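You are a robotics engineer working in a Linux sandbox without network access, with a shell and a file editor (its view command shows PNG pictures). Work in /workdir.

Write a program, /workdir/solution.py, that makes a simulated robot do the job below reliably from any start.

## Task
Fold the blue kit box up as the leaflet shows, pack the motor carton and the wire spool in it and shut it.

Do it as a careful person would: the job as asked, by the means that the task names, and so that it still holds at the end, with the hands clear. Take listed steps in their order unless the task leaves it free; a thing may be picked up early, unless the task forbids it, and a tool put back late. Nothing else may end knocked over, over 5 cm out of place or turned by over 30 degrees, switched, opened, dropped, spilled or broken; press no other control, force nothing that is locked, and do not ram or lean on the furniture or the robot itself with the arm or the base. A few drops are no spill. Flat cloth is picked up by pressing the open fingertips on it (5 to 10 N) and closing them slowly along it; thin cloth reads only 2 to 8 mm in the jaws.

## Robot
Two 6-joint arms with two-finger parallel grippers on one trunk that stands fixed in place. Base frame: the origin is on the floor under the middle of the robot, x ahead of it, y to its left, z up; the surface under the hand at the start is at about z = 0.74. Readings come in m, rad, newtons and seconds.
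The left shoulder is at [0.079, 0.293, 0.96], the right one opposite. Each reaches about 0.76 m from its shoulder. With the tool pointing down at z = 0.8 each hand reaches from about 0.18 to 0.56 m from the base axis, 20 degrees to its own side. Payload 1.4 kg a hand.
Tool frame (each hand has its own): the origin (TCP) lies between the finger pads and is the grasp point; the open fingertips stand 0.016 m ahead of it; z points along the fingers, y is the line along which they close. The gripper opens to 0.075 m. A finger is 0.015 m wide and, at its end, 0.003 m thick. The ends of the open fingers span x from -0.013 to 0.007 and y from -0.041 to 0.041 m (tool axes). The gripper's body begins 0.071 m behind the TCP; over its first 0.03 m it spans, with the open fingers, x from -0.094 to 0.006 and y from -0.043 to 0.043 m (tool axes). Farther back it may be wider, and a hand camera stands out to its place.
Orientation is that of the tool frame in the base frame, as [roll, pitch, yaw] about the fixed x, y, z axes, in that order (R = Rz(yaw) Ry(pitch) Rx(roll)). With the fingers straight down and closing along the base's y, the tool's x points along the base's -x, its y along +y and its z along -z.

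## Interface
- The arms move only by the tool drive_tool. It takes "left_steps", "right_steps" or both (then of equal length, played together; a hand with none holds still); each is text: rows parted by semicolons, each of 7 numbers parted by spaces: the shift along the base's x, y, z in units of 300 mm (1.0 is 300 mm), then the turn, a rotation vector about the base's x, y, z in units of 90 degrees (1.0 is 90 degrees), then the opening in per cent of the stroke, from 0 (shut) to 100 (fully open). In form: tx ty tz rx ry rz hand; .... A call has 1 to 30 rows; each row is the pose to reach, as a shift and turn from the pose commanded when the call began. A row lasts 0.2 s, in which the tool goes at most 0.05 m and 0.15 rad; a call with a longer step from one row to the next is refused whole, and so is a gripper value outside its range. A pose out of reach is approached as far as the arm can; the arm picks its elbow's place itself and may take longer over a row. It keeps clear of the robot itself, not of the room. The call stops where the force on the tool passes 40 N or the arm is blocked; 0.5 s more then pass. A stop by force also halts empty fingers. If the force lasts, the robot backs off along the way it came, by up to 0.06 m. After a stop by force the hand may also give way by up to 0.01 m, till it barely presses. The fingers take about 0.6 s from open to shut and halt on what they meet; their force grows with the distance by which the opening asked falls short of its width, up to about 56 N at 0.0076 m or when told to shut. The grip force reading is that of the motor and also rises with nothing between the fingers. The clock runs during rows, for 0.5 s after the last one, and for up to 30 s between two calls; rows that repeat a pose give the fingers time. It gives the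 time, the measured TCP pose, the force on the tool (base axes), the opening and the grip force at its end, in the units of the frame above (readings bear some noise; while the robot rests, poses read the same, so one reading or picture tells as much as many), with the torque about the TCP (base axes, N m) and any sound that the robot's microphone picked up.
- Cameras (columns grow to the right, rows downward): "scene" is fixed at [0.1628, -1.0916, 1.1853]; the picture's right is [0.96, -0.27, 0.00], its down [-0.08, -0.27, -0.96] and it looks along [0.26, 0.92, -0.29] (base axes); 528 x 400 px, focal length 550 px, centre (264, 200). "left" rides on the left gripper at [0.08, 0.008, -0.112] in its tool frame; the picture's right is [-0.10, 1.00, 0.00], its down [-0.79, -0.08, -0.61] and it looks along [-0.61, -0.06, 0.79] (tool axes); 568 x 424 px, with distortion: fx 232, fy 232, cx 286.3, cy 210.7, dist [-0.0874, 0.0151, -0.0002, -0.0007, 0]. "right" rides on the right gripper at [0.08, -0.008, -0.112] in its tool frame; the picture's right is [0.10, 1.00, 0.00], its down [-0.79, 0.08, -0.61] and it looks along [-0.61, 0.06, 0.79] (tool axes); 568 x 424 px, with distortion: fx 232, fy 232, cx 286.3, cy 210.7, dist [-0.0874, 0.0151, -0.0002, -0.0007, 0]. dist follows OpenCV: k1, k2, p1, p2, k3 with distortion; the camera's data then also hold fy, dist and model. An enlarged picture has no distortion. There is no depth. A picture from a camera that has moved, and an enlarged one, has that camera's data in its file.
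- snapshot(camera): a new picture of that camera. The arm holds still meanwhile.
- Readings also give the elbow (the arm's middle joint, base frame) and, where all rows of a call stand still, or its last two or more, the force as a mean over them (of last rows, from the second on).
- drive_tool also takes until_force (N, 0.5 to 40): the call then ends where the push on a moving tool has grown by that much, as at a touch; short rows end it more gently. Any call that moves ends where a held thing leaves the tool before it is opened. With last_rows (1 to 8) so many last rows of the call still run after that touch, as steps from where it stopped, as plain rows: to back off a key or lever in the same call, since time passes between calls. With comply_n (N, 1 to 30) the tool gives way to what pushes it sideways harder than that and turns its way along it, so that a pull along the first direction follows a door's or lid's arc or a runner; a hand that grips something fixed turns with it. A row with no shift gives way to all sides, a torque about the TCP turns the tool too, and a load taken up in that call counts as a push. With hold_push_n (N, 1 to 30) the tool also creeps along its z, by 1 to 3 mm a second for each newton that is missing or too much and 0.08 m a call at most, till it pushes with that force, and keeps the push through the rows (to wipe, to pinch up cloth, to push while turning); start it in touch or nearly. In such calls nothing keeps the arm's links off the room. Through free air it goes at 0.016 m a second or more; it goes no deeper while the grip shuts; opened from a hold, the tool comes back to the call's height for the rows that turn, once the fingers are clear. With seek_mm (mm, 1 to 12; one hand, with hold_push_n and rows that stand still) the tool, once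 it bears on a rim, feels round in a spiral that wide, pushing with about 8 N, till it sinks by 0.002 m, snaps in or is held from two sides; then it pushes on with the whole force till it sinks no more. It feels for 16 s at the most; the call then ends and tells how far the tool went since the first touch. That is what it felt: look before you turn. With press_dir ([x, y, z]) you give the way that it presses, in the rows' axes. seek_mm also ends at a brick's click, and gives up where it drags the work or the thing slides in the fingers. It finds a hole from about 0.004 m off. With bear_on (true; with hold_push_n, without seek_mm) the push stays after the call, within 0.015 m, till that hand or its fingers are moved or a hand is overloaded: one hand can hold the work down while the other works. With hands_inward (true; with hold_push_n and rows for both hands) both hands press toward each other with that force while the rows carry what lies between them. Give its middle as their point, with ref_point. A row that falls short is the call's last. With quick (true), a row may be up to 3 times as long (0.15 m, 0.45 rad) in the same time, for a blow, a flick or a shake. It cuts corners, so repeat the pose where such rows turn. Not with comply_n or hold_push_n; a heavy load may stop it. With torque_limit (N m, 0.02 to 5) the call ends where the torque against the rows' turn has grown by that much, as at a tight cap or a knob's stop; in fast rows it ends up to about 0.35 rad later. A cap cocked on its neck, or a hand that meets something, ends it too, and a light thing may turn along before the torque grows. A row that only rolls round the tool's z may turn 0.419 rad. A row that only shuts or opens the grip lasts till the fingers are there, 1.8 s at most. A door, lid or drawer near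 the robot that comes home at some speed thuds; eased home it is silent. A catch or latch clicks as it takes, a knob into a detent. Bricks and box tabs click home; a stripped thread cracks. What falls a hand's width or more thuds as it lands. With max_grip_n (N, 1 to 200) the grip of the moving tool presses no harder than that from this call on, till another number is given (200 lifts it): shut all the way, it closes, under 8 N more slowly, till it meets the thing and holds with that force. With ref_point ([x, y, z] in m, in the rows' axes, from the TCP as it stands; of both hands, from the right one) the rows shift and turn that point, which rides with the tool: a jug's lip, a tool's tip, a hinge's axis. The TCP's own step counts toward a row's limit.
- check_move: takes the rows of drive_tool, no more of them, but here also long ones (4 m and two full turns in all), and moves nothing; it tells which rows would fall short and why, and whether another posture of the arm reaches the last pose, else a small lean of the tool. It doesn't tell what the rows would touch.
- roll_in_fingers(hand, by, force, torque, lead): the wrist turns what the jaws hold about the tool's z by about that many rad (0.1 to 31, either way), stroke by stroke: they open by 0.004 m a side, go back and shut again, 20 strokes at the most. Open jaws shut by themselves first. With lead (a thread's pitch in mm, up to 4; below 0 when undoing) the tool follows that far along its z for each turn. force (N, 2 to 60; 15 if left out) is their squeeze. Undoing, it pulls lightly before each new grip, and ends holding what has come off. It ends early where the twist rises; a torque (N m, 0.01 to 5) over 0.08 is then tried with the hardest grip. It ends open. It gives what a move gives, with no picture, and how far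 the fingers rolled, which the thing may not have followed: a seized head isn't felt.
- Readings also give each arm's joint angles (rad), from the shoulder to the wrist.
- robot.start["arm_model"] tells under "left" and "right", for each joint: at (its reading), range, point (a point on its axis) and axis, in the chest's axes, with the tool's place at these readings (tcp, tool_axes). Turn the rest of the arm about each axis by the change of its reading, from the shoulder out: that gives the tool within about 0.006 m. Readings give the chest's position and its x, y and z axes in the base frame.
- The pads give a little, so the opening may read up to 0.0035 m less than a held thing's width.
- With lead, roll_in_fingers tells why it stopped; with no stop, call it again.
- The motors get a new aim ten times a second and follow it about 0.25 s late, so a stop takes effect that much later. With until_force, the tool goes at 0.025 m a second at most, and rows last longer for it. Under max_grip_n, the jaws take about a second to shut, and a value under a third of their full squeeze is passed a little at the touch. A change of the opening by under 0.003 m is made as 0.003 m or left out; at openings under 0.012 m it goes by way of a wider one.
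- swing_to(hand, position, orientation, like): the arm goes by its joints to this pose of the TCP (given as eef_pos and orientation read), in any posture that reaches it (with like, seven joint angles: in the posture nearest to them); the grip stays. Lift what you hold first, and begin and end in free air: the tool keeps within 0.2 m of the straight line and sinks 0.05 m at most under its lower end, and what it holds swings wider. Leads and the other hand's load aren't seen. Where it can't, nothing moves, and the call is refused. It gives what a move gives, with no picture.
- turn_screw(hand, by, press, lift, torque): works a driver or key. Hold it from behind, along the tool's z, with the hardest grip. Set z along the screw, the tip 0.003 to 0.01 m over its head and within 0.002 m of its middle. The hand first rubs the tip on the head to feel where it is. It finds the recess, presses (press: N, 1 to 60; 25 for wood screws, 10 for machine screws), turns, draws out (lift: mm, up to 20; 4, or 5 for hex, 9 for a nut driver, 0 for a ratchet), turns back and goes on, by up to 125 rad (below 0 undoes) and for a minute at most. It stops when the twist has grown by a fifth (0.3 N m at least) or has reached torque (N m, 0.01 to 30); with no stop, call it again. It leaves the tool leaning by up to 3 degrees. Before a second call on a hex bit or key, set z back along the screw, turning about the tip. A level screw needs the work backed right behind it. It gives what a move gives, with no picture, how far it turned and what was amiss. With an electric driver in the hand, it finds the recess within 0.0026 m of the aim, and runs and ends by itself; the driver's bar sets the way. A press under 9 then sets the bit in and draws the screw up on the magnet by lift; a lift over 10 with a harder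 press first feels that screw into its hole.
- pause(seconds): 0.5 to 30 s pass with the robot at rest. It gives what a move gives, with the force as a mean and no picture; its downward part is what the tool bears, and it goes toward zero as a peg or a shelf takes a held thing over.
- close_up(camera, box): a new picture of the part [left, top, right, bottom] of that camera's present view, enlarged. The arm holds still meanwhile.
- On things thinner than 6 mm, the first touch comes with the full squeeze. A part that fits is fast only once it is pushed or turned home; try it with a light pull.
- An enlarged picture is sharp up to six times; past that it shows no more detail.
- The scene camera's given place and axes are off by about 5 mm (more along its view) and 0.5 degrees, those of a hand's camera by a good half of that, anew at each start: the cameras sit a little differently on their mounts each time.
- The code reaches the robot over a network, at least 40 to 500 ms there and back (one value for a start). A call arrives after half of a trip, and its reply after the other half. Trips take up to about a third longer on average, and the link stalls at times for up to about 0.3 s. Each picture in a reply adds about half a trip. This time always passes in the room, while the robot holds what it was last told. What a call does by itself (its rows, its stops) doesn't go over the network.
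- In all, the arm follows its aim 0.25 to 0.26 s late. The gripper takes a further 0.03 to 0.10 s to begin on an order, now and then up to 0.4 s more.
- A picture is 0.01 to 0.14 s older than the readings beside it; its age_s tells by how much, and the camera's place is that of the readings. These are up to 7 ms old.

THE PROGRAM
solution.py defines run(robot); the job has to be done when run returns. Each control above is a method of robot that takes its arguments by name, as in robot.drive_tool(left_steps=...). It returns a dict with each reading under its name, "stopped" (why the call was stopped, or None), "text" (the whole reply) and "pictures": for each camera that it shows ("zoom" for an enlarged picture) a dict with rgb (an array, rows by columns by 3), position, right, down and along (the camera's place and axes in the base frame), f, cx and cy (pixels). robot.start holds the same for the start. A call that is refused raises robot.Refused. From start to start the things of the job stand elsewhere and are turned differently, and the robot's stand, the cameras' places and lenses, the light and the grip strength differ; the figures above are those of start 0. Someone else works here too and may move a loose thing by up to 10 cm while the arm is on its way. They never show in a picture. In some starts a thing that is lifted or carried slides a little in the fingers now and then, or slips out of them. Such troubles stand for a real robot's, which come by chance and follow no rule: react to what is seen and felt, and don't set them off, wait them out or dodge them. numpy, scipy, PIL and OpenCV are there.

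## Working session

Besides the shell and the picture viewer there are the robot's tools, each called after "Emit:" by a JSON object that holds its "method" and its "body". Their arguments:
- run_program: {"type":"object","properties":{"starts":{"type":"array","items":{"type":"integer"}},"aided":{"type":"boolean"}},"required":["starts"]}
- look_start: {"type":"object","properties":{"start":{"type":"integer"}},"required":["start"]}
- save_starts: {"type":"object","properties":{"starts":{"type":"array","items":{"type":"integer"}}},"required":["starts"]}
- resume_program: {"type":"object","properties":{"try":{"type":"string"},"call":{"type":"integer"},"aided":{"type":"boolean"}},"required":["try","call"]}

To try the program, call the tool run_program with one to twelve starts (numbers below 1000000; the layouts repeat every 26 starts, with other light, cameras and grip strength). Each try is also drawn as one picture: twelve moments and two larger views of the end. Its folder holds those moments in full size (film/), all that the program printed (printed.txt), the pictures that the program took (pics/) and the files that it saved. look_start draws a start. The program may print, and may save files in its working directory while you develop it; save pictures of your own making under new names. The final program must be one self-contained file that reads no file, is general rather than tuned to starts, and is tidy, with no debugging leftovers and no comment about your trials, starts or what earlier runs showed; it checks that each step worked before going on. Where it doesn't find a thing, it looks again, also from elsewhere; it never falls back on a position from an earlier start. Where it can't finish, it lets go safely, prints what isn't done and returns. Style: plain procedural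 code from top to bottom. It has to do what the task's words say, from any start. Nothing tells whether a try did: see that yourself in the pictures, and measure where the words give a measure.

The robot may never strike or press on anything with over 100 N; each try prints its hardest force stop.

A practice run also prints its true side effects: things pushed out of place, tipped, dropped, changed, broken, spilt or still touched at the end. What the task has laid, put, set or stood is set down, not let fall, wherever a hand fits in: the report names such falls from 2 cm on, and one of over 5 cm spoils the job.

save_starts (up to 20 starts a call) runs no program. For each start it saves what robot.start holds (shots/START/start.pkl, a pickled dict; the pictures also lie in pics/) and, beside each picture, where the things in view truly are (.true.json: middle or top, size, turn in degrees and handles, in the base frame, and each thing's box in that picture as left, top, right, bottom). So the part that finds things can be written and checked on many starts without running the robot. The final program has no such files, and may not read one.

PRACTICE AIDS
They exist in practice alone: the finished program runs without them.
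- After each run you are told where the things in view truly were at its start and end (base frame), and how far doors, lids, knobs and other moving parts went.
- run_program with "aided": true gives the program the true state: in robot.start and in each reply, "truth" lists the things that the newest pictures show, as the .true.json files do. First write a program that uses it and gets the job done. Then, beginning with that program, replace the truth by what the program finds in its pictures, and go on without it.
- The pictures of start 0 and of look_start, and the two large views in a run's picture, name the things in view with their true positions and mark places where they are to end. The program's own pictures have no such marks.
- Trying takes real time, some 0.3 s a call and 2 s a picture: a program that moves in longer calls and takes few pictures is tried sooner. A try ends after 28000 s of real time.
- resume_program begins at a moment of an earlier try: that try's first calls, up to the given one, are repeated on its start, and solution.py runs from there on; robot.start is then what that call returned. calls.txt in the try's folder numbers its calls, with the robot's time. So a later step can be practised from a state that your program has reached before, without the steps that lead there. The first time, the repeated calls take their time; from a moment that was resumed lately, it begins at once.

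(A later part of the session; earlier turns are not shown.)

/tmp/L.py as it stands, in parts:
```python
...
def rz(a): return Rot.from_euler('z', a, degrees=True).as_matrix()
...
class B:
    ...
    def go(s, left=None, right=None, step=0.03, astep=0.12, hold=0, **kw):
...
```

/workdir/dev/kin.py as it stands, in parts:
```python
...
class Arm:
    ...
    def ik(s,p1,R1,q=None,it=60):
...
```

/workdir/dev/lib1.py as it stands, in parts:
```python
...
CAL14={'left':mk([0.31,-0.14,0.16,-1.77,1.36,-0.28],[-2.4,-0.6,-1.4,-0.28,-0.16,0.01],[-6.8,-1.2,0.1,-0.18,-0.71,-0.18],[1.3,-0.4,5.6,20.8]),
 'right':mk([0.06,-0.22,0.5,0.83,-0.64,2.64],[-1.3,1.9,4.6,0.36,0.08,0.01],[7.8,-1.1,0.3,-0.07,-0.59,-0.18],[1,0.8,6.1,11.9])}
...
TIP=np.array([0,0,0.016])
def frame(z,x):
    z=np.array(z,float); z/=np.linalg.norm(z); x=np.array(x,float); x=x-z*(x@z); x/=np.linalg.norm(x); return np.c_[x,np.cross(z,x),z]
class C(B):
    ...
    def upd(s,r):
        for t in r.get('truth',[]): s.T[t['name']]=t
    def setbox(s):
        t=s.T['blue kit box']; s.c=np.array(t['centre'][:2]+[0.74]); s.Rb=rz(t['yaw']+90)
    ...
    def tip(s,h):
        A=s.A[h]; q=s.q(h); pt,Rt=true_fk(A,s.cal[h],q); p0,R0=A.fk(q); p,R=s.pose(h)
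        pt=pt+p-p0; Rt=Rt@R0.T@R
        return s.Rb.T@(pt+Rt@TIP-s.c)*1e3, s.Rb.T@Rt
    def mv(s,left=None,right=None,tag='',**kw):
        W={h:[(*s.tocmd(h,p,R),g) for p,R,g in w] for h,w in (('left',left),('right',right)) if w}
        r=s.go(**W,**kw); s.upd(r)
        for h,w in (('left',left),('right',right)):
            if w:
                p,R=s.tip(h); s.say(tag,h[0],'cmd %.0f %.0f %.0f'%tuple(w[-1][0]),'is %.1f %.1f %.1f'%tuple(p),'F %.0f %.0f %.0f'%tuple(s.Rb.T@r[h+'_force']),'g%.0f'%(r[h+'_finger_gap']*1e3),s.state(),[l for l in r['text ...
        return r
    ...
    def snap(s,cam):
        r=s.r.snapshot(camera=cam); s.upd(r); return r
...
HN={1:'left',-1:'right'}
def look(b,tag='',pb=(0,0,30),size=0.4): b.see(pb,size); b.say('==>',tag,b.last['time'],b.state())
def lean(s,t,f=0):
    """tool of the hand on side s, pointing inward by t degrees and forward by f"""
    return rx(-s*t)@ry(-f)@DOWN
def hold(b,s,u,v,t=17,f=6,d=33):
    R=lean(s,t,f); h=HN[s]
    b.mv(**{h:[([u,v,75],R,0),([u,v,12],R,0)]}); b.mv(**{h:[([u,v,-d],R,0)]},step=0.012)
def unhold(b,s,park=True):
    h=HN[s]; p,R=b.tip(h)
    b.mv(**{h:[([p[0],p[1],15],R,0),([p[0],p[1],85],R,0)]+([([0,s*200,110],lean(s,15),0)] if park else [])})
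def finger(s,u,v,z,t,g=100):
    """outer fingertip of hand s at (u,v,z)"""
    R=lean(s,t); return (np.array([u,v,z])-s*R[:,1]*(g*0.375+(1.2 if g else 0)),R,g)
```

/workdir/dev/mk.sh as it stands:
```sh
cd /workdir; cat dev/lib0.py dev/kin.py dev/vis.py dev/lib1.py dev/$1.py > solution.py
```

```bash
cd /workdir; for d in runs/003_start0 runs/004_start0; do ls $d/pics/*.png; done; cat dev/e1.py dev/e2.py; cat dev/mont.py; python3 - <<'E'
import json
d=json.load(open('/workdir/shots/14/pics/000_scene.true.json'))
for t in d['things']: print({k:v for k,v in t.items() if k!='box'})
E
```

```text
runs/003_start0/pics/000_left.png
runs/003_start0/pics/000_right.png
runs/003_start0/pics/000_scene.png
runs/003_start0/pics/001_zoom.png
runs/003_start0/pics/002_zoom.png
runs/003_start0/pics/003_zoom.png
runs/003_start0/pics/004_zoom.png
runs/003_start0/pics/005_zoom.png
runs/003_start0/pics/006_zoom.png
runs/004_start0/pics/000_left.png
runs/004_start0/pics/000_right.png
runs/004_start0/pics/000_scene.png
runs/004_start0/pics/002_right.png
runs/004_start0/pics/003_zoom.png
runs/004_start0/pics/004_scene.png
def run(robot):
    b=B(robot)
    P=np.array([0.40,-0.40,0.88])
    b.go(left=[([0.3,0.4,1.0],None,None)], right=[(P,DOWN,100)])
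    for yaw,g in ((0,100),(0,0),(90,100),(90,0),(-90,100),(-90,0),(45,100)):
        b.go(right=[(P,rz(yaw)@DOWN,g)],hold=3); b.show('right')
        b.zoom_at(P+[0,0,0.07],0.3)
        b.zoom_at(P+[0,0,0.015],0.12)
def run(robot):
    b=B(robot)
    for x in (0.33,0.45,0.57,0.68):
        b.zoom_at([x,0.04,0.74],0.29)
    b.zoom_at([0.5,0.04,0.74],0.75)
import sys,cv2,numpy as np,glob
# usage: mont.py out cols scale gamma files...
out,cols,sc,gam=sys.argv[1],int(sys.argv[2]),float(sys.argv[3]),float(sys.argv[4])
fs=sys.argv[5:]
ims=[]
for f in fs:
    a=cv2.imread(f); a=(255*(a/255.)**gam).astype(np.uint8)
    a=cv2.resize(a,None,fx=sc,fy=sc,interpolation=cv2.INTER_AREA if sc<1 else cv2.INTER_CUBIC)
    cv2.putText(a,f.split('/')[-1][:-4],(4,14),0,0.5,(0,0,255),1); ims.append(a)
H=max(a.shape[0] for a in ims); W=max(a.shape[1] for a in ims)
rows=(len(ims)+cols-1)//cols
M=np.zeros((rows*H,cols*W,3),np.uint8)
for i,a in enumerate(ims): M[i//cols*H:i//cols*H+a.shape[0], i%cols*W:i%cols*W+a.shape[1]]=a
cv2.imwrite(out,M)
{'name': 'blue kit box', 'centre': [0.386, -0.01, 0.741], 'size': [0.173, 0.153, 0.003], 'yaw': -99.0, 'tilt': 0, 'foot_top_z': [0.74, 0.743]}
{'name': 'motor carton', 'centre': [0.458, 0.267, 0.754], 'size': [0.07, 0.045, 0.028], 'yaw': 42.0, 'tilt': 0, 'foot_top_z': [0.74, 0.768]}
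{'name': 'blue kit box inside', 'top': [0.388, -0.01, 0.743], 'size': [0.146, 0.116], 'yaw': -99.0}
{'name': 'wire spool', 'centre': [0.478, -0.206, 0.753], 'size': [0.048, 0.048, 0.026], 'yaw': -111.0, 'tilt': 0, 'foot_top_z': [0.74, 0.766]}
{'name': 'blue kit box left front ear', 'centre': [0.304, 0.112, 0.741], 'handles': [[0.282, 0.107, 0.741]], 'moves': 'turns', 'axis': [0.16, 0.99, 0.0], 'pivot': [0.331, 0.109, 0.741], 'now': -0.0, 'shut_open': [90.0, 0.0]}
{'name': 'blue kit box left side', 'centre': [0.403, 0.097, 0.741], 'moves': 'turns', 'axis': [0.99, -0.16, 0.0], 'pivot': [0.4, 0.075, 0.741], 'now': 0.0, 'shut_open': [90.0, 0.0]}
{'name': 'blue kit box left back ear', 'centre': [0.499, 0.081, 0.741], 'handles': [[0.516, 0.069, 0.741]], 'moves': 'turns', 'axis': [-0.16, -0.99, 0.0], 'pivot': [0.475, 0.086, 0.741], 'now': 0.0, 'shut_open': [90.0, 0.0]}
{'name': 'blue kit box front wall', 'centre': [0.289, 0.005, 0.741], 'moves': 'turns', 'axis': [0.16, 0.99, 0.0], 'pivot': [0.31, 0.002, 0.741], 'now': -0.0, 'shut_open': [90.0, 0.0]}
{'name': 'blue kit box wall top', 'centre': [0.264, 0.009, 0.741], 'moves': 'turns', 'axis': [0.16, 0.99, 0.0], 'pivot': [0.268, 0.009, 0.741], 'now': -0.0, 'shut_open': [90.0, 0.0]}
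{'name': 'blue kit box inner wall', 'centre': [0.24, 0.013, 0.741], 'handles': [[0.227, 0.015, 0.741]], 'moves': 'turns', 'axis': [0.16, 0.99, 0.0], 'pivot': [0.261, 0.01, 0.741], 'now': -0.0, 'shut_open': [90.0, 0.0]}
{'name': 'blue kit box back wall', 'centre': [0.483, -0.026, 0.741], 'moves': 'turns', 'axis': [-0.16, -0.99, 0.0], 'pivot': [0.462, -0.022, 0.741], 'now': -0.0, 'shut_open': [90.0, 0.0]}
{'name': 'blue kit box left lid wing', 'centre': [0.593, 0.056, 0.741], 'handles': [[0.604, 0.065, 0.741]], 'moves': 'turns', 'axis': [0.99, -0.16, 0.0], 'pivot': [0.588, 0.041, 0.741], 'now': 0.0, 'shut_open': [90.0, 0.0]}
{'name': 'blue kit box right front ear', 'centre': [0.27, -0.101, 0.741], 'handles': [[0.25, -0.094, 0.741]], 'moves': 'turns', 'axis': [0.16, 0.99, 0.0], 'pivot': [0.296, -0.106, 0.741], 'now': -0.0, 'shut_open': [90.0, 0.0]}
{'name': 'blue kit box right side', 'centre': [0.369, -0.117, 0.741], 'moves': 'turns', 'axis': [-0.99, 0.16, 0.0], 'pivot': [0.372, -0.096, 0.741], 'now': 0.0, 'shut_open': [90.0, 0.0]}
{'name': 'blue kit box lid', 'centre': [0.575, -0.04, 0.741], 'moves': 'turns', 'axis': [-0.16, -0.99, 0.0], 'pivot': [0.504, -0.029, 0.741], 'now': 0.0, 'shut_open': [90.0, 0.0]}
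{'name': 'blue kit box right back ear', 'centre': [0.465, -0.132, 0.741], 'handles': [[0.484, -0.131, 0.741]], 'moves': 'turns', 'axis': [-0.16, -0.99, 0.0], 'pivot': [0.441, -0.129, 0.741], 'now': 0.0, 'shut_open': [90.0, 0.0]}
```

View /workdir/runs/004_start0/pics/003_zoom.png

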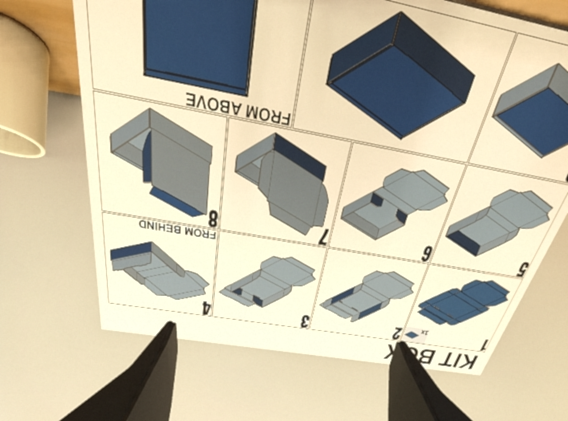

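View /workdir/runs/004_start0/pics/002_right.png

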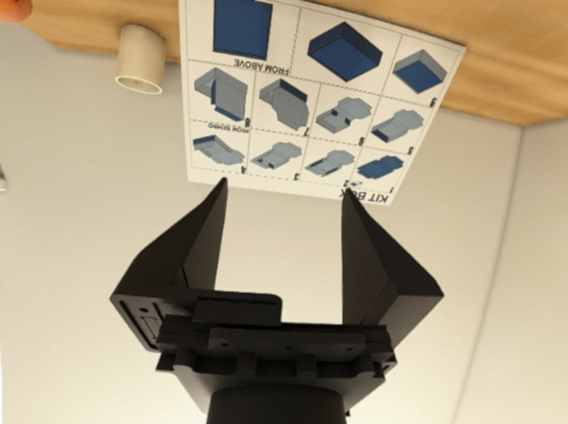

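```bash
cd /workdir; cat > dev/off.py <<'E'
import pickle
exec(open('/workdir/dev/lib0.py').read()); exec(open('/workdir/dev/kin.py').read()); exec(open('/workdir/dev/vis.py').read()); exec(open('/workdir/dev/lib1.py').read())
st=pickle.load(open('/workdir/shots/14/start.pkl','rb'))
AR={h:Arm(st,h) for h in ('left','right')}
def margin(h,tip,R,q=None):
    A=AR[h]; q,e=A.ik(np.array(tip)-R@TIP,R,q); m=np.minimum(q-A.rng[:,0],A.rng[:,1]-q)
    return (m.min() if e<1e-3 else -e*10),q
E
cat > /tmp/t1.py <<'E'
exec(open('/workdir/dev/off.py').read())
A=AR['right']; print(A.pt, A.tcp, A.at)
for x in (0.34,0.38,0.42):
  for phi in (0,10,20,30,40):
    out=[]
    for th in (32,60,90,120,137,150):
        t=np.radians(th); e=np.array([0,-np.cos(t),np.sin(t)]); f=np.radians(phi)
        R=frame(-e*np.cos(f)+np.array([np.sin(f),0,0]),[-1,0,0]); p=np.array([x-0.02,-0.0865,0.7415])+0.014*e
        m,q=margin('right',p,R); cam=p+R@(np.array([0.08,-0.008,-0.128]))
        out.append('%5.2f(%3.0f)'%(m,(cam[2]-0.74)*1e3))
    print(x,phi,*out)
E
python3 /tmp/t1.py
```

```text
[[ 0.06   -0.3     0.919 ]
 [ 0.0764 -0.3114  0.9599]
 [ 0.1667 -0.3744  1.1999]
 [ 0.3735 -0.5185  1.1938]
 [ 0.4065 -0.5417  1.1202]
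 [ 0.3742 -0.5195  1.0845]] [ 0.3306 -0.5212  0.9534] [-0.6084  0.4299  1.4052  1.2963  1.5806 -0.6069]
0.34 0  0.54( 70)  0.87(120)  0.89(144)  0.32(128) -0.49(104) -2.11( 79)
0.34 10  0.57( 62)  0.67(107)  1.01(128)  0.49(115)  0.05( 93) -1.61( 72)
0.34 20  0.39( 51)  0.49( 90)  0.85(108)  0.67( 98)  0.23( 80) -0.63( 62)
0.34 30  0.05( 40)  0.34( 71)  0.70( 86)  0.82( 79)  0.41( 65)  0.01( 51)
0.34 40 -1.15( 27)  0.22( 50)  0.57( 62)  0.69( 58)  0.56( 49)  0.21( 39)
0.38 0  0.54( 70)  1.04(120)  0.81(144)  0.22(128) -0.90(104) -1.54( 79)
0.38 10  0.60( 62)  0.85(107)  1.04(128)  0.44(115) -0.15( 93) -0.77( 72)
0.38 20  0.55( 51)  0.65( 90)  0.99(108)  0.65( 98)  0.20( 80) -1.05( 62)
0.38 30  0.26( 40)  0.49( 71)  0.82( 86)  0.81( 79)  0.43( 65)  0.00( 51)
0.38 40 -0.33( 27)  0.36( 50)  0.67( 62)  0.69( 58)  0.53( 49)  0.28( 39)
0.42 0  0.54( 70)  1.04(120)  0.71(144)  0.07(128) -0.96(104) -1.46( 79)
0.42 10  0.60( 62)  1.03(107)  0.96(128)  0.36(115) -1.04( 93) -1.22( 72)
0.42 20  0.70( 51)  0.83( 90)  1.14(108)  0.61( 98)  0.13( 80) -0.69( 62)
0.42 30  0.44( 40)  0.65( 71)  0.96( 86)  0.81( 79)  0.44( 65) -0.13( 51)
0.42 40  0.09( 27)  0.51( 50)  0.79( 62)  0.71( 58)  0.52( 49)  0.35( 39)
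```

```bash
cd /workdir; cut -c1-170 runs/023_start14/log.txt | head -48
```

```text
 l cmd -20 108 12 is -16.9 108.6 14.2 F 0 -0 0 g0 box(0,0,y-9,t0)  
 r cmd -20 -108 12 is -20.9 -108.9 12.5 F 0 1 0 g0 box(0,0,y-9,t0)  
 l cmd -20 108 -5 is -17.8 109.1 3.9 F 0 0 5 g0 box(0,0,y-9,t0)  
 r cmd -20 -108 -5 is -20.0 -108.7 3.5 F -3 -3 7 g0 box(0,0,y-9,t0)  
 l cmd -84 128 -5 is -52.8 121.5 5.0 F 3 -0 4 g0 box(-11,18,y0,t0)  
 r cmd 4 -70 -5 is -11.8 -89.6 3.0 F -3 -5 8 g0 box(-11,18,y0,t0)  
 l cmd -84 128 60 is -84.9 129.1 56.7 F -1 0 -1 g0 box(-11,19,y1,t0)  
 r cmd 4 -70 60 is 4.0 -75.3 57.8 F -0 1 -1 g0 box(-11,19,y1,t0)  
==> dragged want [-22.0604  37.0046   0.    ] 15 10.2 box(-11,19,y1,t0) 
 l cmd -20 108 12 is -19.7 105.6 12.0 F -3 3 1 g0 box(0,0,y1,t0)  
 r cmd -20 -108 12 is -16.2 -108.1 15.5 F -0 0 0 g0 box(0,0,y1,t0)  
 l cmd -20 108 -5 is -18.2 106.6 3.8 F -1 0 6 g0 box(0,0,y1,t0)  
 r cmd -20 -108 -5 is -16.9 -108.2 3.7 F 1 -0 5 g0 box(0,0,y1,t0)  
 l cmd -16 97 -5 is -19.3 104.4 4.0 F -2 4 8 g0 box(0,0,y1,t0)  
 r cmd -20 -119 -5 is -16.3 -109.8 3.7 F 1 1 4 g0 box(0,0,y1,t0)  
 l cmd -16 97 60 is -17.5 100.7 58.8 F -3 1 -1 g0 box(0,0,y1,t0)  
 r cmd -20 -119 60 is -23.8 -117.8 58.6 F 1 -0 -2 g0 box(0,0,y1,t0)  
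==> dragged want [  1.8077 -11.0332   0.    ] 0 18.4 box(0,0,y1,t0) 
 l cmd -10 108 12 is -7.9 109.0 12.9 F -1 -1 2 g0 box(0,0,y1,t0)  
 l cmd -10 108 -26 is -6.8 102.6 2.5 F -3 6 19 g0 box(2,-6,y1,t0)  
 r cmd -20 -117 47 is -20.3 -114.9 48.6 F -1 -0 1 g75 box(2,-6,y1,t0)  
 r cmd -20 -107 1 is -17.9 -107.0 6.9 F -2 -2 4 g75 box(2,-6,y1,t0)  
 r cmd -20 -72 3 is -19.7 -94.7 4.0 F -1 -7 1 g75 box(2,-6,y1,t0)  
 r cmd -20 -112 52 is -21.3 -114.4 53.3 F 2 1 -0 g75 box(2,-8,y1,t4) sideL=4 back=1 wingL=2 sideR=1 
==> lever 32.0 box(2,-8,y1,t4) sideL=4 back=1 wingL=2 sideR=1
 r cmd -50 -129 53 is -47.7 -129.3 54.8 F -2 1 1 g75 box(2,-8,y1,t4) sideL=4 back=1 wingL=2 sideR=1 
 r cmd -50 -124 31 is -49.0 -125.3 34.5 F -1 -2 5 g75 box(2,-8,y1,t4) sideL=4 back=1 wingL=2 sideR=1 
 r cmd -50 -82 33 is -43.4 -114.5 35.0 F 1 -0 -1 g75 box(2,-9,y1,t1) sideL=6 wingL=1 sideR=1 
==> under 37.7 box(2,-9,y1,t1) sideL=6 wingL=1 sideR=1
 r cmd -50 -47 144 is -53.9 -51.5 137.4 F -3 -2 -2 g75 box(1,23,y-3,t31) fearL=1 sideL=29 back=6 wingL=2 sideR=2 lid=2 
==> tilted 40.3 box(2,23,y-3,t31) fearL=1 sideL=29 back=6 wingL=2 sideR=2 lid=2
 r cmd -50 -83 36 is -50.9 -82.7 35.2 F -1 -0 1 g75 box(3,13,y-2,t2) fearL=1 sideL=13 wingL=2 sideR=2 
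 l cmd -7 100 85 is -5.1 93.4 109.7 F -0 -2 -2 g0 box(3,13,y-2,t2) fearL=1 sideL=13 wingL=2 sideR=2 
==> let go 48.3 box(3,13,y-2,t2) fearL=1 sideL=13 wingL=2 sideR=2
 l cmd 0 50 12 is 4.0 43.5 44.1 F 0 -1 1 g0 box(3,13,y-2,t2) fearL=1 sideL=13 wingL=2 sideR=2 
 l cmd 0 50 -33 is 4.4 42.2 5.4 F -1 0 4 g0 box(3,13,y-2,t2) fearL=1 sideL=13 wingL=2 sideR=5 
==> held 52.0 box(3,13,y-2,t2) fearL=1 sideL=13 wingL=2 sideR=5
 r cmd -50 -45 19 is -52.5 -44.8 28.6 F -4 -4 6 g2 box(-0,51,y0,t1) fearL=1 sideL=12 front=1 back=-1 wingL=2 sideR=67 
==> pushed 55.4 box(-0,51,y0,t1) fearL=1 sideL=12 front=1 back=-1 wingL=2 sideR=67
==> held 55.4 box(-0,52,y0,t1) fearL=1 sideL=12 front=1 back=-1 wingL=2 sideR=66
 r cmd -50 -130 80 is -56.9 -119.3 79.2 F 1 3 -4 g2 box(-6,-23,y0,t17) fearL=1 sideL=16 front=1 back=4 wingL=2 sideR=48 lid=1 
==> side 62.6 box(-6,-25,y0,t17) fearL=1 sideL=16 front=1 back=3 wingL=2 sideR=48 lid=1
 l cmd 0 200 110 is 2.7 192.8 136.6 F -4 -1 -1 g0 box(-7,-31,y0,t16) fearL=1 sideL=14 front=1 back=2 wingL=2 sideR=51 lid=1 
 r cmd 20 -50 12 is 18.2 -45.4 29.7 F 0 -2 9 g2 box(71,48,y-2,t3) fearL=2 sideL=13 front=3 top=2 inner=1 back=-2 wingL=2 fearR=-1 sideR=71 
 r cmd 20 -50 -33 is 26.0 -31.2 23.3 F -5 -8 26 g2 box(77,66,y-1,t0) fearL=1 sideL=13 front=1 top=1 inner=1 wingL=2 fearR=-1 sideR=64 
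 l cmd -50 129 53 is -46.1 125.2 82.5 F -1 0 2 g75 box(77,67,y-1,t0) fearL=1 sideL=13 front=1 top=1 inner=1 wingL=2 fearR=-1 sideR=64 
 l cmd -50 124 31 is -45.4 119.2 60.1 F -0 0 1 g75 box(77,67,y-1,t0) fearL=1 sideL=13 front=1 top=1 inner=1 wingL=2 fearR=-1 sideR=64 
 l cmd -50 82 33 is -48.0 76.9 62.2 F 0 2 -0 g75 box(77,67,y-1,t0) fearL=1 sideL=13 front=1 top=1 inner=1 wingL=2 fearR=-1 sideR=64 
```

```bash
cd /workdir; ls runs/023_start14; sed -n 10,34p runs/023_start14/calls.txt | cut -c1-200; cat runs/023_start14/printed.txt | head; cut -c1-150 runs/022_start14/log.txt | tail -22
```

```text
calls.txt
film
film.png
log.txt
pics
printed.txt
solution.py
10 17.1 s drive_tool
11 18.4 s drive_tool
12 18.7 s close_up
13 20.8 s drive_tool
14 22.3 s drive_tool
15 24.0 s drive_tool
16 25.9 s drive_tool
17 28.5 s drive_tool
18 32.0 s drive_tool
19 32.2 s close_up
20 34.9 s drive_tool
21 36.2 s drive_tool
22 37.7 s drive_tool
23 38.0 s close_up
24 40.3 s drive_tool
25 44.0 s pause
26 44.3 s close_up
27 46.5 s drive_tool
28 48.3 s drive_tool
29 48.5 s close_up
30 50.4 s drive_tool
31 52.0 s drive_tool
32 52.2 s close_up
33 55.4 s drive_tool
34 55.6 s close_up
STOPPED stopped in row 4 (right hand): the force on the tool passed its limit at 40 N (the reading
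REACH left [-91.6262  88.0476  70.    ] 0.014051167971080096 [ 0.5808  0.3628  2.0476  0.7677  1.5449 -2.0595]
REACH left [-91.6262  88.0476  18.    ] 0.013917681463813093 [ 0.5814  0.4929  2.1123  0.5722  1.5448 -2.0595]
REACH left [-91.6262  78.0476  18.    ] 0.00877076599230047 [ 0.6065  0.5077  2.0866  0.5822  1.5436 -2.0595]
REACH right [-91.6262 -88.0476  70.    ] 0.37675785305067766 [0.4223 0.2254 2.2214 0.7057 1.5886 2.0595]
REACH right [-91.6262 -88.0476  18.    ] 0.3769095080177041 [0.423  0.3747 2.2928 0.485  1.5885 2.0595]
REACH right [-91.6262 -78.0476  18.    ] 0.38241005867082933 [0.4499 0.3821 2.2805 0.4902 1.5885 2.0595]
REACH right [-89.6054 -74.6418  18.    ] 0.42649599801977234 [0.4669 0.3684 2.3    0.4878 1.5856 2.0595]
==> free 68.1 box(-1,-12,y-8,t0) sideR=67 sideL=12 wingL=1
[-0.01, -0.02, -0.02]
 l cmd 0 50 100 is -4.8 -80.6 29.8 F 0 0 0 g34 box(-1,-12,y-8,t0) sideR=67 sideL=12 wingL=1 ["left hand out of reach, approached as far as the arm can
 l cmd 0 55 5 is -1.0 53.8 6.3 F -3 1 -0 g0 box(0,0,y-8,t0) sideR=67 sideL=12 wingL=1 
 l cmd 0 55 -35 is 1.1 51.3 2.5 F -6 5 15 g0 box(0,0,y-8,t0) sideR=67 sideL=12 wingL=1 
 r cmd 0 -100 33 is 2.2 -101.9 33.4 F 1 -2 2 g0 box(0,0,y-8,t0) sideR=70 sideL=12 wingL=1 
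 r cmd 0 -75 33 is -2.5 -86.8 29.2 F -1 -4 1 g0 box(0,0,y-8,t0) sideR=92 sideL=12 wingL=1 
==> push 78.0 box(0,0,y-8,t0) sideR=92 sideL=12 wingL=1
 r cmd 0 -55 30 is -2.8 -73.0 25.7 F -3 -6 3 g0 box(0,-1,y-8,t0) sideR=120 sideL=12 wingL=1 
==> push 79.7 box(0,-1,y-8,t0) sideR=120 sideL=12 wingL=1
 r cmd 0 -45 20 is -2.9 -66.6 21.0 F -1 -9 5 g0 box(0,-1,y-8,t0) sideR=136 fearR=-3 bearR=-3 sideL=12 wingL=1 
==> push 81.2 box(0,-1,y-8,t0) sideR=136 fearR=-3 bearR=-3 sideL=12 wingL=1
 r cmd 0 -45 5 is -3.1 -65.0 18.1 F -2 -8 14 g0 box(0,-1,y-8,t0) sideR=141 fearR=-11 bearR=-11 sideL=12 wingL=1 
==> push 82.8 box(0,-1,y-8,t0) sideR=141 fearR=-14 bearR=-14 sideL=12 wingL=1
 r cmd 0 -45 -10 is -2.9 -63.3 15.6 F 0 -8 18 g0 box(0,0,y-8,t0) sideR=146 fearR=-25 bearR=-25 sideL=12 wingL=1 
==> push 84.5 box(0,0,y-8,t0) sideR=147 fearR=-28 bearR=-28 sideL=12 wingL=1
 r cmd 0 -45 -25 is -2.8 -60.8 10.9 F -2 -10 23 g0 box(0,0,y-8,t0) sideR=156 fearR=-58 bearR=-58 sideL=12 wingL=1 
==> push 86.0 box(0,0,y-8,t0) sideR=160 fearR=-74 bearR=-74 sideL=12 wingL=1
 r cmd 0 -50 -40 is -2.6 -60.1 7.7 F -2 -14 32 g0 box(0,0,y-8,t0) sideR=161 fearR=-79 bearR=-79 sideL=12 wingL=1 
==> push 87.5 box(0,0,y-8,t0) sideR=161 fearR=-79 bearR=-79 sideL=12 wingL=1
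 r cmd 0 -70 70 is -4.0 -72.8 64.3 F -0 -0 -1 g0 box(0,0,y-8,t0) sideR=92 fearR=-41 bearR=-41 sideL=12 wingL=1 
==> free 91.0 box(0,0,y-8,t0) sideR=92 fearR=-41 bearR=-41 sideL=12 wingL=1
```

```bash
cd /workdir; cat >> dev/lib1.py <<'E'
Z=np.array([0,0,1.]); U=np.array([1.,0,0]); V=np.array([0,1.,0])
def rad(a): return np.radians(a)
def wait(b,sec,h='right'):
    b.go(**{h:[(None,None,None)]},hold=int(sec/0.2)); b.upd(b.last)
def servo(b,paths,off=None,gain=0.9,cap=45,axes=(1,1,1),extra=0,tol=2.5,**kw):
    """paths: {hand:[wp,...]}; every waypoint is one call, errors are fed back"""
    off=off or {h:np.zeros(3) for h in paths}; n=len(next(iter(paths.values())))
    for i in list(range(n))+[n-1]*extra:
        b.mv(**{h:[(np.array(w[i][0])+off[h],w[i][1],w[i][2])] for h,w in paths.items()},**kw); worst=0
        for h,w in paths.items():
            e=(np.array(w[i][0])-b.tip(h)[0])*axes; worst=max(worst,np.linalg.norm(e)); off[h]=off[h]+gain*e
            off[h]*=min(1,cap/(np.linalg.norm(off[h])+1e-9))
        if i==n-1 and worst<tol: break
    return off
def pinch(c,d,th,r=14,phi=25,fwd=U,dn=0,gap=0):
    t=rad(th); e=d*np.cos(t)+Z*np.sin(t); n=-d*np.sin(t)+Z*np.cos(t)
    return (np.array(c)+r*e+dn*n, frame(-e*np.cos(rad(phi))+fwd*np.sin(rad(phi)),-fwd), gap/0.75)
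def drag(b,goal,yaw):
    b.snap('scene'); b.setbox()
    RL,RR=lean(1,8,8),lean(-1,8,8)
    pl,pr=np.array([-20,108,0.]),np.array([-20,-108,0.])
    b.mv(left=[(pl+60*Z,RL,0),(pl+12*Z,RL,0)],right=[(pr+60*Z,RR,0),(pr+12*Z,RR,0)])
    b.mv(left=[(pl-4*Z,RL,0)],right=[(pr-4*Z,RR,0)],step=0.008)
    d=b.Rb.T@(np.r_[goal,0.74]-b.c)*1e3; a=yaw-np.degrees(np.arctan2(b.Rb[1,0],b.Rb[0,0]))
    ts=np.linspace(0,1,4)[1:]
    servo(b,dict(left=[(rz(a*t)@pl+d*t-4*Z,RL,0) for t in ts],right=[(rz(a*t)@pr+d*t-4*Z,RR,0) for t in ts]),axes=(1,1,0),extra=3,cap=30,tol=4,gain=0.7,step=0.01)
    b.mv(left=[(rz(a)@pl+d-2*Z,RL,0),(rz(a)@pl+d+60*Z,RL,0)],right=[(rz(a)@pr+d-2*Z,RR,0),(rz(a)@pr+d+60*Z,RR,0)])
    look(b,'dragged want %s %s'%(d,yaw)); b.setbox()
def lever(b):
    hold(b,1,-10,112,t=24,d=26)
    pre=20
    def M(*a,**k): b.mv(right=[finger(-1,*a,10)],**k)
    M(-20,-155,40); M(-20,-145,-6,step=0.008); M(-20,-130+pre,-4,step=0.004)
    ws=[finger(-1,-20,86.5-216.5*np.cos(a)+pre*np.cos(a/2),4+216.5*np.sin(a)-pre*np.sin(a/2),10) for a in np.radians([10,21,33,42])]
    b.mv(right=ws+ws[-1:]*5+ws[::-1][1:]+[finger(-1,-20,-150,45,10)],step=0.145,quick=True)
    look(b,'lever')
def scoop(b,h,c,d,L,fwd=U,phi=20,G=45,r=14):
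    """slide the lower finger under a panel of length L and pinch it at 32 deg"""
    def low(r,z): 
        p,R,g=pinch(c,d,32,0,phi,fwd,dn=G/2+1.2,gap=G); return (p+d*r+Z*(z-c[2]),R,g)
    b.mv(**{h:[low(L+35,60),low(L+22,20)]}); b.mv(**{h:[low(L+16,0)]},step=0.01)
    servo(b,{h:[low(r+2,1)]},axes=(1,1,0),extra=2,cap=20,tol=3,step=0.01)
    b.mv(**{h:[pinch(c,d,32,r,phi,fwd,dn=g/2,gap=g) for g in (34,22,10,0)]},hold=3)
def turn(b,h,c,d,a0,a1,fwd=U,phi=25,r=14,dz=-2,hold=0):
    n=int(abs(a1-a0)/7.5)+1
    b.mv(**{h:[pinch(np.array(c)+dz*Z,d,a,r,phi,fwd) for a in np.linspace(a0,a1,n+1)[1:]]},astep=0.145,hold=hold)
def release(b,h,c,d,a,fwd=U,phi=25,r=14,G=24):
    b.mv(**{h:[pinch(c,d,a,r,phi,fwd,gap=G)]},hold=2); b.mv(**{h:[pinch(c,d,a,r+65,phi,fwd,gap=G)]})
def park(b,s): b.mv(**{HN[s]:[([0,s*200,130],lean(s,15),0)]})
E
cat > dev/e19.py <<'E'
def run(robot):
    b=C(robot,CAL14)
    drag(b,(0.38,0.0),0)
    lever(b); b.setbox()
    cR=np.array([-20,-86.5,1.5]); cL=np.array([-20,86.5,1.5])
    scoop(b,'right',cR,-V,43); look(b,'pinched')
    def up(g): return np.array([-20,86.5-173*np.cos(rad(g)),1.5+173*np.sin(rad(g))])
    b.mv(right=[pinch(up(g),-V,a) for g,a in ((10,40),(20,50),(30,60),(36,70))],hold=10); look(b,'tilted')
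    unhold(b,1); 
    b.mv(right=[pinch(up(g),-V,a) for g,a in ((24,70),(12,75),(0,80))]); look(b,'down')
    turn(b,'right',cR,-V,80,137,hold=20); look(b,'over'); turn(b,'right',cR,-V,137,80); look(b,'back'); b.setbox()
    scoop(b,'left',cL,V,43); look(b,'pinchedL')
    release(b,'right',cR,-V,80); park(b,-1); look(b,'released')
    turn(b,'left',cL,V,32,137,hold=20); look(b,'over'); turn(b,'left',cL,V,137,80); look(b,'back')
    release(b,'left',cL,V,80); park(b,1); look(b,'released')
E
sh dev/mk.sh e19
```

```text
(no output)
```

Emit:
{"method": "run_program", "body": {"starts": [14], "aided": true}}

```text
start 14: the program ran to its end; ended at 88 s after 52 calls; force stops 1, the hardest at 40 N; side effects: none; picture: runs/024_start14/film.png
truly, at the start (base frame, m): blue kit box middle [0.386, -0.01, 0.741], turned -99.0 degrees; motor carton middle [0.458, 0.267, 0.754], turned 42.0 degrees; blue kit box inside top [0.388, -0.01, 0.743], turned -99.0 degrees; wire spool middle [0.478, -0.206, 0.753], turned -111.0 degrees; blue kit box left front ear middle [0.304, 0.112, 0.741], turned to -0.0 degrees (shut 90.0, open 0.0); blue kit box left side middle [0.403, 0.097, 0.741], turned to 0.0 degrees (shut 90.0, open 0.0); blue kit box left back ear middle [0.499, 0.081, 0.741], turned to 0.0 degrees (shut 90.0, open 0.0); blue kit box front wall middle [0.289, 0.005, 0.741], turned to -0.0 degrees (shut 90.0, open 0.0); blue kit box wall top middle [0.264, 0.009, 0.741], turned to -0.0 degrees (shut 90.0, open 0.0); blue kit box inner wall middle [0.24, 0.013, 0.741], turned to -0.0 degrees (shut 90.0, open 0.0); blue kit box back wall middle [0.483, -0.026, 0.741], turned to -0.0 degrees (shut 90.0, open 0.0); blue kit box left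 lid wing middle [0.593, 0.056, 0.741], turned to 0.0 degrees (shut 90.0, open 0.0); blue kit box right front ear middle [0.27, -0.101, 0.741], turned to -0.0 degrees (shut 90.0, open 0.0); blue kit box right side middle [0.369, -0.117, 0.741], turned to 0.0 degrees (shut 90.0, open 0.0); blue kit box lid middle [0.575, -0.04, 0.741], turned to 0.0 degrees (shut 90.0, open 0.0); blue kit box right back ear middle [0.465, -0.132, 0.741], turned to 0.0 degrees (shut 90.0, open 0.0)
truly, at the end (base frame, m): blue kit box middle [0.385, 0.041, 0.742], turned -100.0 degrees; motor carton middle [0.458, 0.267, 0.754], turned 42.0 degrees; blue kit box inside top [0.386, 0.041, 0.743], turned -100.0 degrees; wire spool middle [0.478, -0.206, 0.753], turned -111.0 degrees; blue kit box right side middle [0.365, -0.065, 0.742], turned to -0.1 degrees (shut 90.0, open 0.0); blue kit box left side middle [0.404, 0.148, 0.745], turned to 8.1 degrees (shut 90.0, open 0.0); blue kit box right back ear middle [0.462, -0.082, 0.742], turned to 0.2 degrees (shut 90.0, open 0.0); blue kit box right front ear middle [0.267, -0.047, 0.742], turned to 0.0 degrees (shut 90.0, open 0.0); blue kit box left front ear middle [0.305, 0.165, 0.745], turned to 0.3 degrees (shut 90.0, open 0.0); blue kit box left back ear middle [0.5, 0.13, 0.745], turned to 0.1 degrees (shut 90.0, open 0.0); blue kit box right lid wing middle [0.558, -0.09, 0.742], turned to 0.0 degrees (shut 90.0, open 0.0); blue kit box back wall middle [0.481, 0.024, 0.742], turned to -0.0 degrees (shut 90.0, open 0.0); blue kit box front wall middle [0.288, 0.059, 0.742], turned to 0.0 degrees (shut 90.0, open 0.0); blue kit box wall top middle [0.264, 0.063, 0.742], turned to -0.0 degrees (shut 90.0, open 0.0); blue kit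 box left lid wing middle [0.593, 0.103, 0.742], turned to 1.4 degrees (shut 90.0, open 0.0); blue kit box inner wall middle [0.24, 0.068, 0.742], turned to -0.0 degrees (shut 90.0, open 0.0)
truly, parts that move: blue kit box left front ear turns from 90 (shut) to 0 (open) degrees: -0 at the start, -0 to 0.3 on the way, 0.3 at the end; blue kit box left side turns from 90 (shut) to 0 (open) degrees: 0 at the start, -0.1 to 8.1 on the way, 8.1 at the end; blue kit box left back ear turns from 90 (shut) to 0 (open) degrees: 0 at the start, 0 to 0.1 on the way, 0.1 at the end; blue kit box front wall turns from 90 (shut) to 0 (open) degrees: -0 at the start, -0 to 0.3 on the way, 0 at the end; blue kit box wall top turns from 90 (shut) to 0 (open) degrees: -0 at the start, -0 to -0 on the way, -0 at the end; blue kit box inner wall turns from 90 (shut) to 0 (open) degrees: -0 at the start, -0 to -0 on the way, -0 at the end; blue kit box back wall turns from 90 (shut) to 0 (open) degrees: -0 at the start, -0 to 0.5 on the way, -0 at the end; blue kit box left lid wing turns from 90 (shut) to 0 (open) degrees: 0 at the start, 0 to 1.5 on the way, 1.4 at the end
STOPPED stopped in row 4 (right hand): the force on the tool passed its limit at 40 N (the reading
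```

```bash
cd /workdir; cut -c1-170 $(ls -d runs/* | tail -1)/log.txt
```

```text
 l cmd -20 108 12 is -16.9 108.5 14.9 F 0 -0 0 g0 box(0,0,y-9,t0)  
 r cmd -20 -108 12 is -20.4 -109.0 12.9 F -0 0 1 g0 box(0,0,y-9,t0)  
 l cmd -20 108 -4 is -17.7 108.9 4.0 F 0 0 4 g0 box(0,0,y-9,t0)  
 r cmd -20 -108 -4 is -19.8 -108.8 3.7 F -2 -2 6 g0 box(0,0,y-9,t0)  
 l cmd -28 110 -4 is -17.9 108.9 4.4 F 3 -0 4 g0 box(0,0,y-9,t0)  
 r cmd -17 -106 -4 is -19.6 -108.8 3.5 F -3 -3 7 g0 box(0,0,y-9,t0)  
 l cmd -43 112 -4 is -20.5 108.8 5.0 F 3 0 1 g0 box(0,0,y-9,t0)  
 r cmd -12 -102 -4 is -19.4 -108.6 3.4 F -2 -3 6 g0 box(0,0,y-9,t0)  
 l cmd -62 115 -4 is -36.6 111.3 5.1 F 3 -0 2 g0 box(-3,4,y-6,t0)  
 r cmd -4 -95 -4 is -16.6 -104.9 3.3 F -4 -3 5 g0 box(-3,4,y-6,t0)  
 l cmd -68 116 -4 is -40.2 111.9 4.7 F 2 -2 2 g0 box(-4,5,y-5,t0)  
 r cmd 0 -92 -4 is -15.0 -103.9 3.1 F -4 -3 6 g0 box(-4,5,y-5,t0)  
 l cmd -70 116 -4 is -42.8 112.7 4.9 F 4 -0 3 g0 box(-5,6,y-4,t0)  
 r cmd 3 -90 -4 is -14.1 -102.9 3.1 F -3 -3 7 g0 box(-5,6,y-4,t0)  
 l cmd -71 116 -4 is -44.0 112.7 4.9 F 1 -1 3 g0 box(-5,7,y-4,t0)  
 r cmd 6 -89 -4 is -13.2 -102.4 3.0 F -3 -3 6 g0 box(-5,7,y-4,t0)  
 l cmd -44 112 60 is -42.3 112.7 56.3 F 1 -0 -1 g0 box(-5,7,y-4,t0)  
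 r cmd -10 -101 60 is -12.7 -102.2 56.9 F 1 1 -1 g0 box(-5,7,y-4,t0)  
==> dragged want [-7.4905  8.9383  0.    ] 0 13.8 box(-5,7,y-4,t0) 
 l cmd -10 112 12 is -8.7 111.8 13.6 F 0 -1 2 g0 box(0,0,y-4,t0)  
 l cmd -10 112 -26 is -9.7 110.7 2.5 F -4 7 18 g0 box(1,-1,y-4,t0)  
 r cmd -20 -117 47 is -20.4 -117.3 46.7 F -4 -1 1 g75 box(1,-1,y-4,t0)  
 r cmd -20 -107 1 is -19.2 -107.5 6.9 F 0 -2 5 g75 box(1,-1,y-4,t0)  
 r cmd -20 -72 3 is -21.4 -90.5 4.2 F -1 -4 3 g75 box(1,-1,y-4,t0)  
 r cmd -20 -112 52 is -19.9 -113.3 50.5 F 3 2 -2 g75 box(1,-2,y-4,t3) sideL=3 wingL=2 sideR=1 
==> lever 27.3 box(1,-2,y-4,t3) sideL=3 wingL=2 sideR=1
 r cmd -20 -139 40 is -19.3 -138.7 43.9 F 1 -2 4 g44 box(0,0,y-4,t3) sideL=3 wingL=2 sideR=1 
 r cmd -20 -133 20 is -21.3 -133.5 23.4 F -1 -1 4 g44 box(0,0,y-4,t3) sideL=3 wingL=2 sideR=1 
 r cmd -20 -90 21 is -16.7 -120.4 23.6 F -0 0 -1 g44 box(0,-1,y-3,t0) sideL=4 wingL=2 sideR=1 
 r cmd -22 -70 21 is -23.7 -69.6 23.5 F -1 -2 1 g44 box(-1,46,y-10,t0) sideL=8 wingL=1 
 r cmd -19 -88 21 is -19.2 -86.2 23.7 F 0 1 -0 g44 box(-1,46,y-10,t0) sideL=8 wingL=1 
 r cmd -20 -98 9 is -20.8 -97.4 8.7 F -0 1 0 g0 box(-1,46,y-10,t0) sideL=8 wingL=1 
==> pinched 38.6 box(-1,46,y-10,t0) sideL=8 wingL=1
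 r cmd -20 -58 116 is -20.3 -58.0 118.2 F -1 -2 -0 g0 box(-1,46,y-10,t0) sideL=8 wingL=1 
==> tilted 43.4 box(-1,46,y-10,t0) sideL=8 wingL=1
 l cmd 0 200 110 is -2.2 198.5 138.5 F -2 -1 -0 g0 box(-1,46,y-10,t0) sideL=8 wingL=1 
 r cmd -20 -89 15 is -20.9 -88.6 16.2 F -1 -2 1 g0 box(-1,46,y-10,t0) sideL=8 wingL=1 
==> down 48.2 box(-1,46,y-10,t0) sideL=8 wingL=1
 r cmd -20 -76 9 is -21.8 -75.6 8.9 F -1 -0 1 g0 box(-1,46,y-10,t0) sideL=8 wingL=1 
==> over 55.0 box(-1,46,y-10,t0) sideL=8 wingL=1
 r cmd -20 -89 13 is -20.7 -89.4 11.0 F 2 2 -1 g0 box(-1,45,y-10,t0) sideL=8 wingL=1 
==> back 57.8 box(-1,45,y-10,t0) sideL=8 wingL=1
 l cmd -20 139 40 is -18.2 137.3 69.2 F -1 0 1 g45 box(0,0,y-10,t0) sideL=8 wingL=1 
 l cmd -20 133 20 is -17.8 131.7 50.4 F 1 1 1 g45 box(0,0,y-10,t0) sideL=8 wingL=1 
 l cmd -20 90 21 is -21.0 89.2 49.6 F 1 1 -2 g45 box(0,0,y-10,t0) sideL=8 wingL=1 
 l cmd -20 98 9 is -19.5 95.9 38.2 F -1 -1 0 g0 box(0,0,y-10,t0) sideL=8 wingL=1 
==> pinchedL 66.0 box(0,0,y-10,t0) sideL=8 wingL=1
 r cmd -20 -89 15 is -20.6 -89.3 17.0 F -1 -1 -1 g24 box(0,0,y-10,t0) sideL=8 wingL=1 
 r cmd -20 -100 79 is -21.6 -102.0 74.9 F 2 2 -2 g24 box(0,0,y-10,t0) sideL=8 wingL=1 
 r cmd 0 -200 130 is -1.4 -199.6 129.0 F -2 -0 0 g0 box(0,0,y-10,t0) sideL=8 wingL=1 
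==> released 70.9 box(0,0,y-10,t0) sideL=8 wingL=1
 l cmd -20 76 9 is -19.3 74.6 39.0 F -1 0 1 g0 box(0,0,y-10,t0) sideL=8 wingL=1 
==> over 80.0 box(0,0,y-10,t0) sideL=8 wingL=1
 l cmd -20 89 13 is -20.5 87.4 40.5 F 2 -0 -1 g0 box(0,0,y-10,t0) sideL=8 wingL=1 
==> back 82.8 box(0,0,y-10,t0) sideL=8 wingL=1
 l cmd -20 89 15 is -19.5 87.0 42.9 F 0 -0 -1 g24 box(0,0,y-10,t0) sideL=8 wingL=1 
 l cmd -20 100 79 is -21.7 100.6 105.2 F -0 -1 -2 g24 box(0,0,y-10,t0) sideL=8 wingL=1 
 l cmd 0 200 130 is -2.1 199.2 160.6 F -5 -1 -2 g0 box(0,0,y-10,t0) sideL=8 wingL=1 
==> released 87.7 box(0,0,y-10,t0) sideL=8 wingL=1
```

```bash
cd /workdir; cat runs/024_start14/calls.txt | sed -n 12,24p; cut -c1-150 runs/020_start14/log.txt | head -24; ls runs/024_start14/film runs/024_start14/pics
```

```text
12 16.1 s drive_tool
13 17.6 s drive_tool
14 19.3 s drive_tool
15 21.3 s drive_tool
16 23.9 s drive_tool
17 27.3 s drive_tool
18 27.6 s close_up
19 30.5 s drive_tool
20 31.8 s drive_tool
21 33.3 s drive_tool
22 35.2 s drive_tool
23 36.4 s drive_tool
24 38.6 s drive_tool
 l cmd -10 106 80 is -9.3 106.9 79.8 F 0 -0 0 g0 box(0,0,y-9,t0)  
 r cmd 0 -180 80 is -3.0 -180.3 81.4 F -2 -1 -0 g75 box(0,0,y-9,t0)  
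 l cmd -10 106 5 is -8.5 107.9 5.7 F 1 -1 -0 g0 box(0,0,y-9,t0)  
 l cmd -10 106 -28 is -8.1 106.4 2.8 F -0 7 16 g0 box(0,-1,y-9,t0)  
 r cmd 0 -117 47 is 0.7 -118.8 48.4 F 3 2 -1 g75 box(0,-1,y-9,t0)  
 r cmd 0 -107 1 is 1.4 -108.1 6.9 F 0 -1 7 g75 box(0,-1,y-9,t0)  
 r cmd 0 -72 3 is -1.5 -90.4 4.3 F -2 -4 4 g75 box(0,-1,y-9,t0)  
 r cmd 0 -112 52 is 3.2 -111.2 50.1 F 2 2 -1 g75 box(1,-2,y-9,t2) sideL=2 wingL=2 sideR=1 
box(1,-2,y-9,t2) sideL=2 wingL=2 sideR=1
 r cmd -30 -130 53 is -28.1 -129.1 53.8 F -2 0 2 g75 box(1,-3,y-9,t2) sideL=2 wingL=1 sideR=1 
 r cmd -30 -125 31 is -29.6 -125.1 34.9 F 1 -2 -1 g75 box(1,-3,y-9,t2) sideL=2 wingL=1 sideR=1 
 r cmd -30 -80 33 is -29.0 -82.8 35.1 F -2 -0 4 g75 box(1,-3,y-9,t5) sideL=5 back=1 wingL=2 sideR=1 
box(1,-3,y-9,t5) sideL=5 back=1 wingL=2 sideR=1
 r cmd -30 -70 100 is -29.8 -71.5 95.4 F 3 0 -4 g75 box(2,3,y-9,t20) sideL=20 front=1 back=6 wingL=2 sideR=1 
 r cmd -30 -80 86 is -28.7 -81.2 82.5 F 1 1 -0 g2 box(1,6,y-9,t26) sideL=25 front=1 back=7 wingL=3 sideR=2 
box(1,6,y-9,t26) sideL=25 front=1 back=7 wingL=3 sideR=2
 l cmd -10 200 120 is -12.4 197.2 115.9 F -2 -0 -1 g0 box(1,7,y-9,t23) sideL=13 front=1 back=2 wingL=3 sideR=4 lid=1 
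 r cmd -30 -95 11 is -28.0 -90.9 17.0 F -0 -1 1 g2 box(3,1,y-9,t2) sideL=12 front=1 wingL=3 sideR=50 
box(3,1,y-9,t2) sideL=12 front=1 wingL=3 sideR=50
 r cmd -30 -91 13 is -27.5 -87.0 16.4 F -2 -2 1 g2 box(4,3,y-9,t2) sideL=12 front=1 wingL=3 sideR=66 
box(4,3,y-9,t2) sideL=12 front=1 wingL=3 sideR=66
 r cmd -30 -97 9 is -28.1 -96.2 11.5 F -0 1 1 g2 box(2,-2,y-9,t1) sideL=12 front=1 wingL=3 sideR=42 
 r cmd -30 -97 11 is -28.3 -92.9 15.4 F 1 1 1 g34 box(2,-2,y-9,t0) sideL=12 front=1 wingL=3 sideR=32 
==> after 70 box(2,-2,y-9,t0) sideL=12 front=1 wingL=3 sideR=32
runs/024_start14/film:
00_0s.png
01_0s.png
02_11s.png
03_18s.png
04_30s.png
05_36s.png
06_48s.png
07_55s.png
08_66s.png
09_71s.png
10_83s.png
11_88s.png

runs/024_start14/pics:
000_left.json
000_left.png
000_right.json
000_right.png
000_scene.json
000_scene.png
001_scene.json
001_scene.png
013_zoom.json
013_zoom.png
022_zoom.json
022_zoom.png
031_zoom.json
031_zoom.png
034_zoom.json
034_zoom.png
037_zoom.json
037_zoom.png
041_zoom.json
041_zoom.png
043_zoom.json
043_zoom.png
050_zoom.json
050_zoom.png
054_zoom.json
054_zoom.png
059_zoom.json
059_zoom.png
061_zoom.json
061_zoom.png
066_zoom.json
066_zoom.png
```

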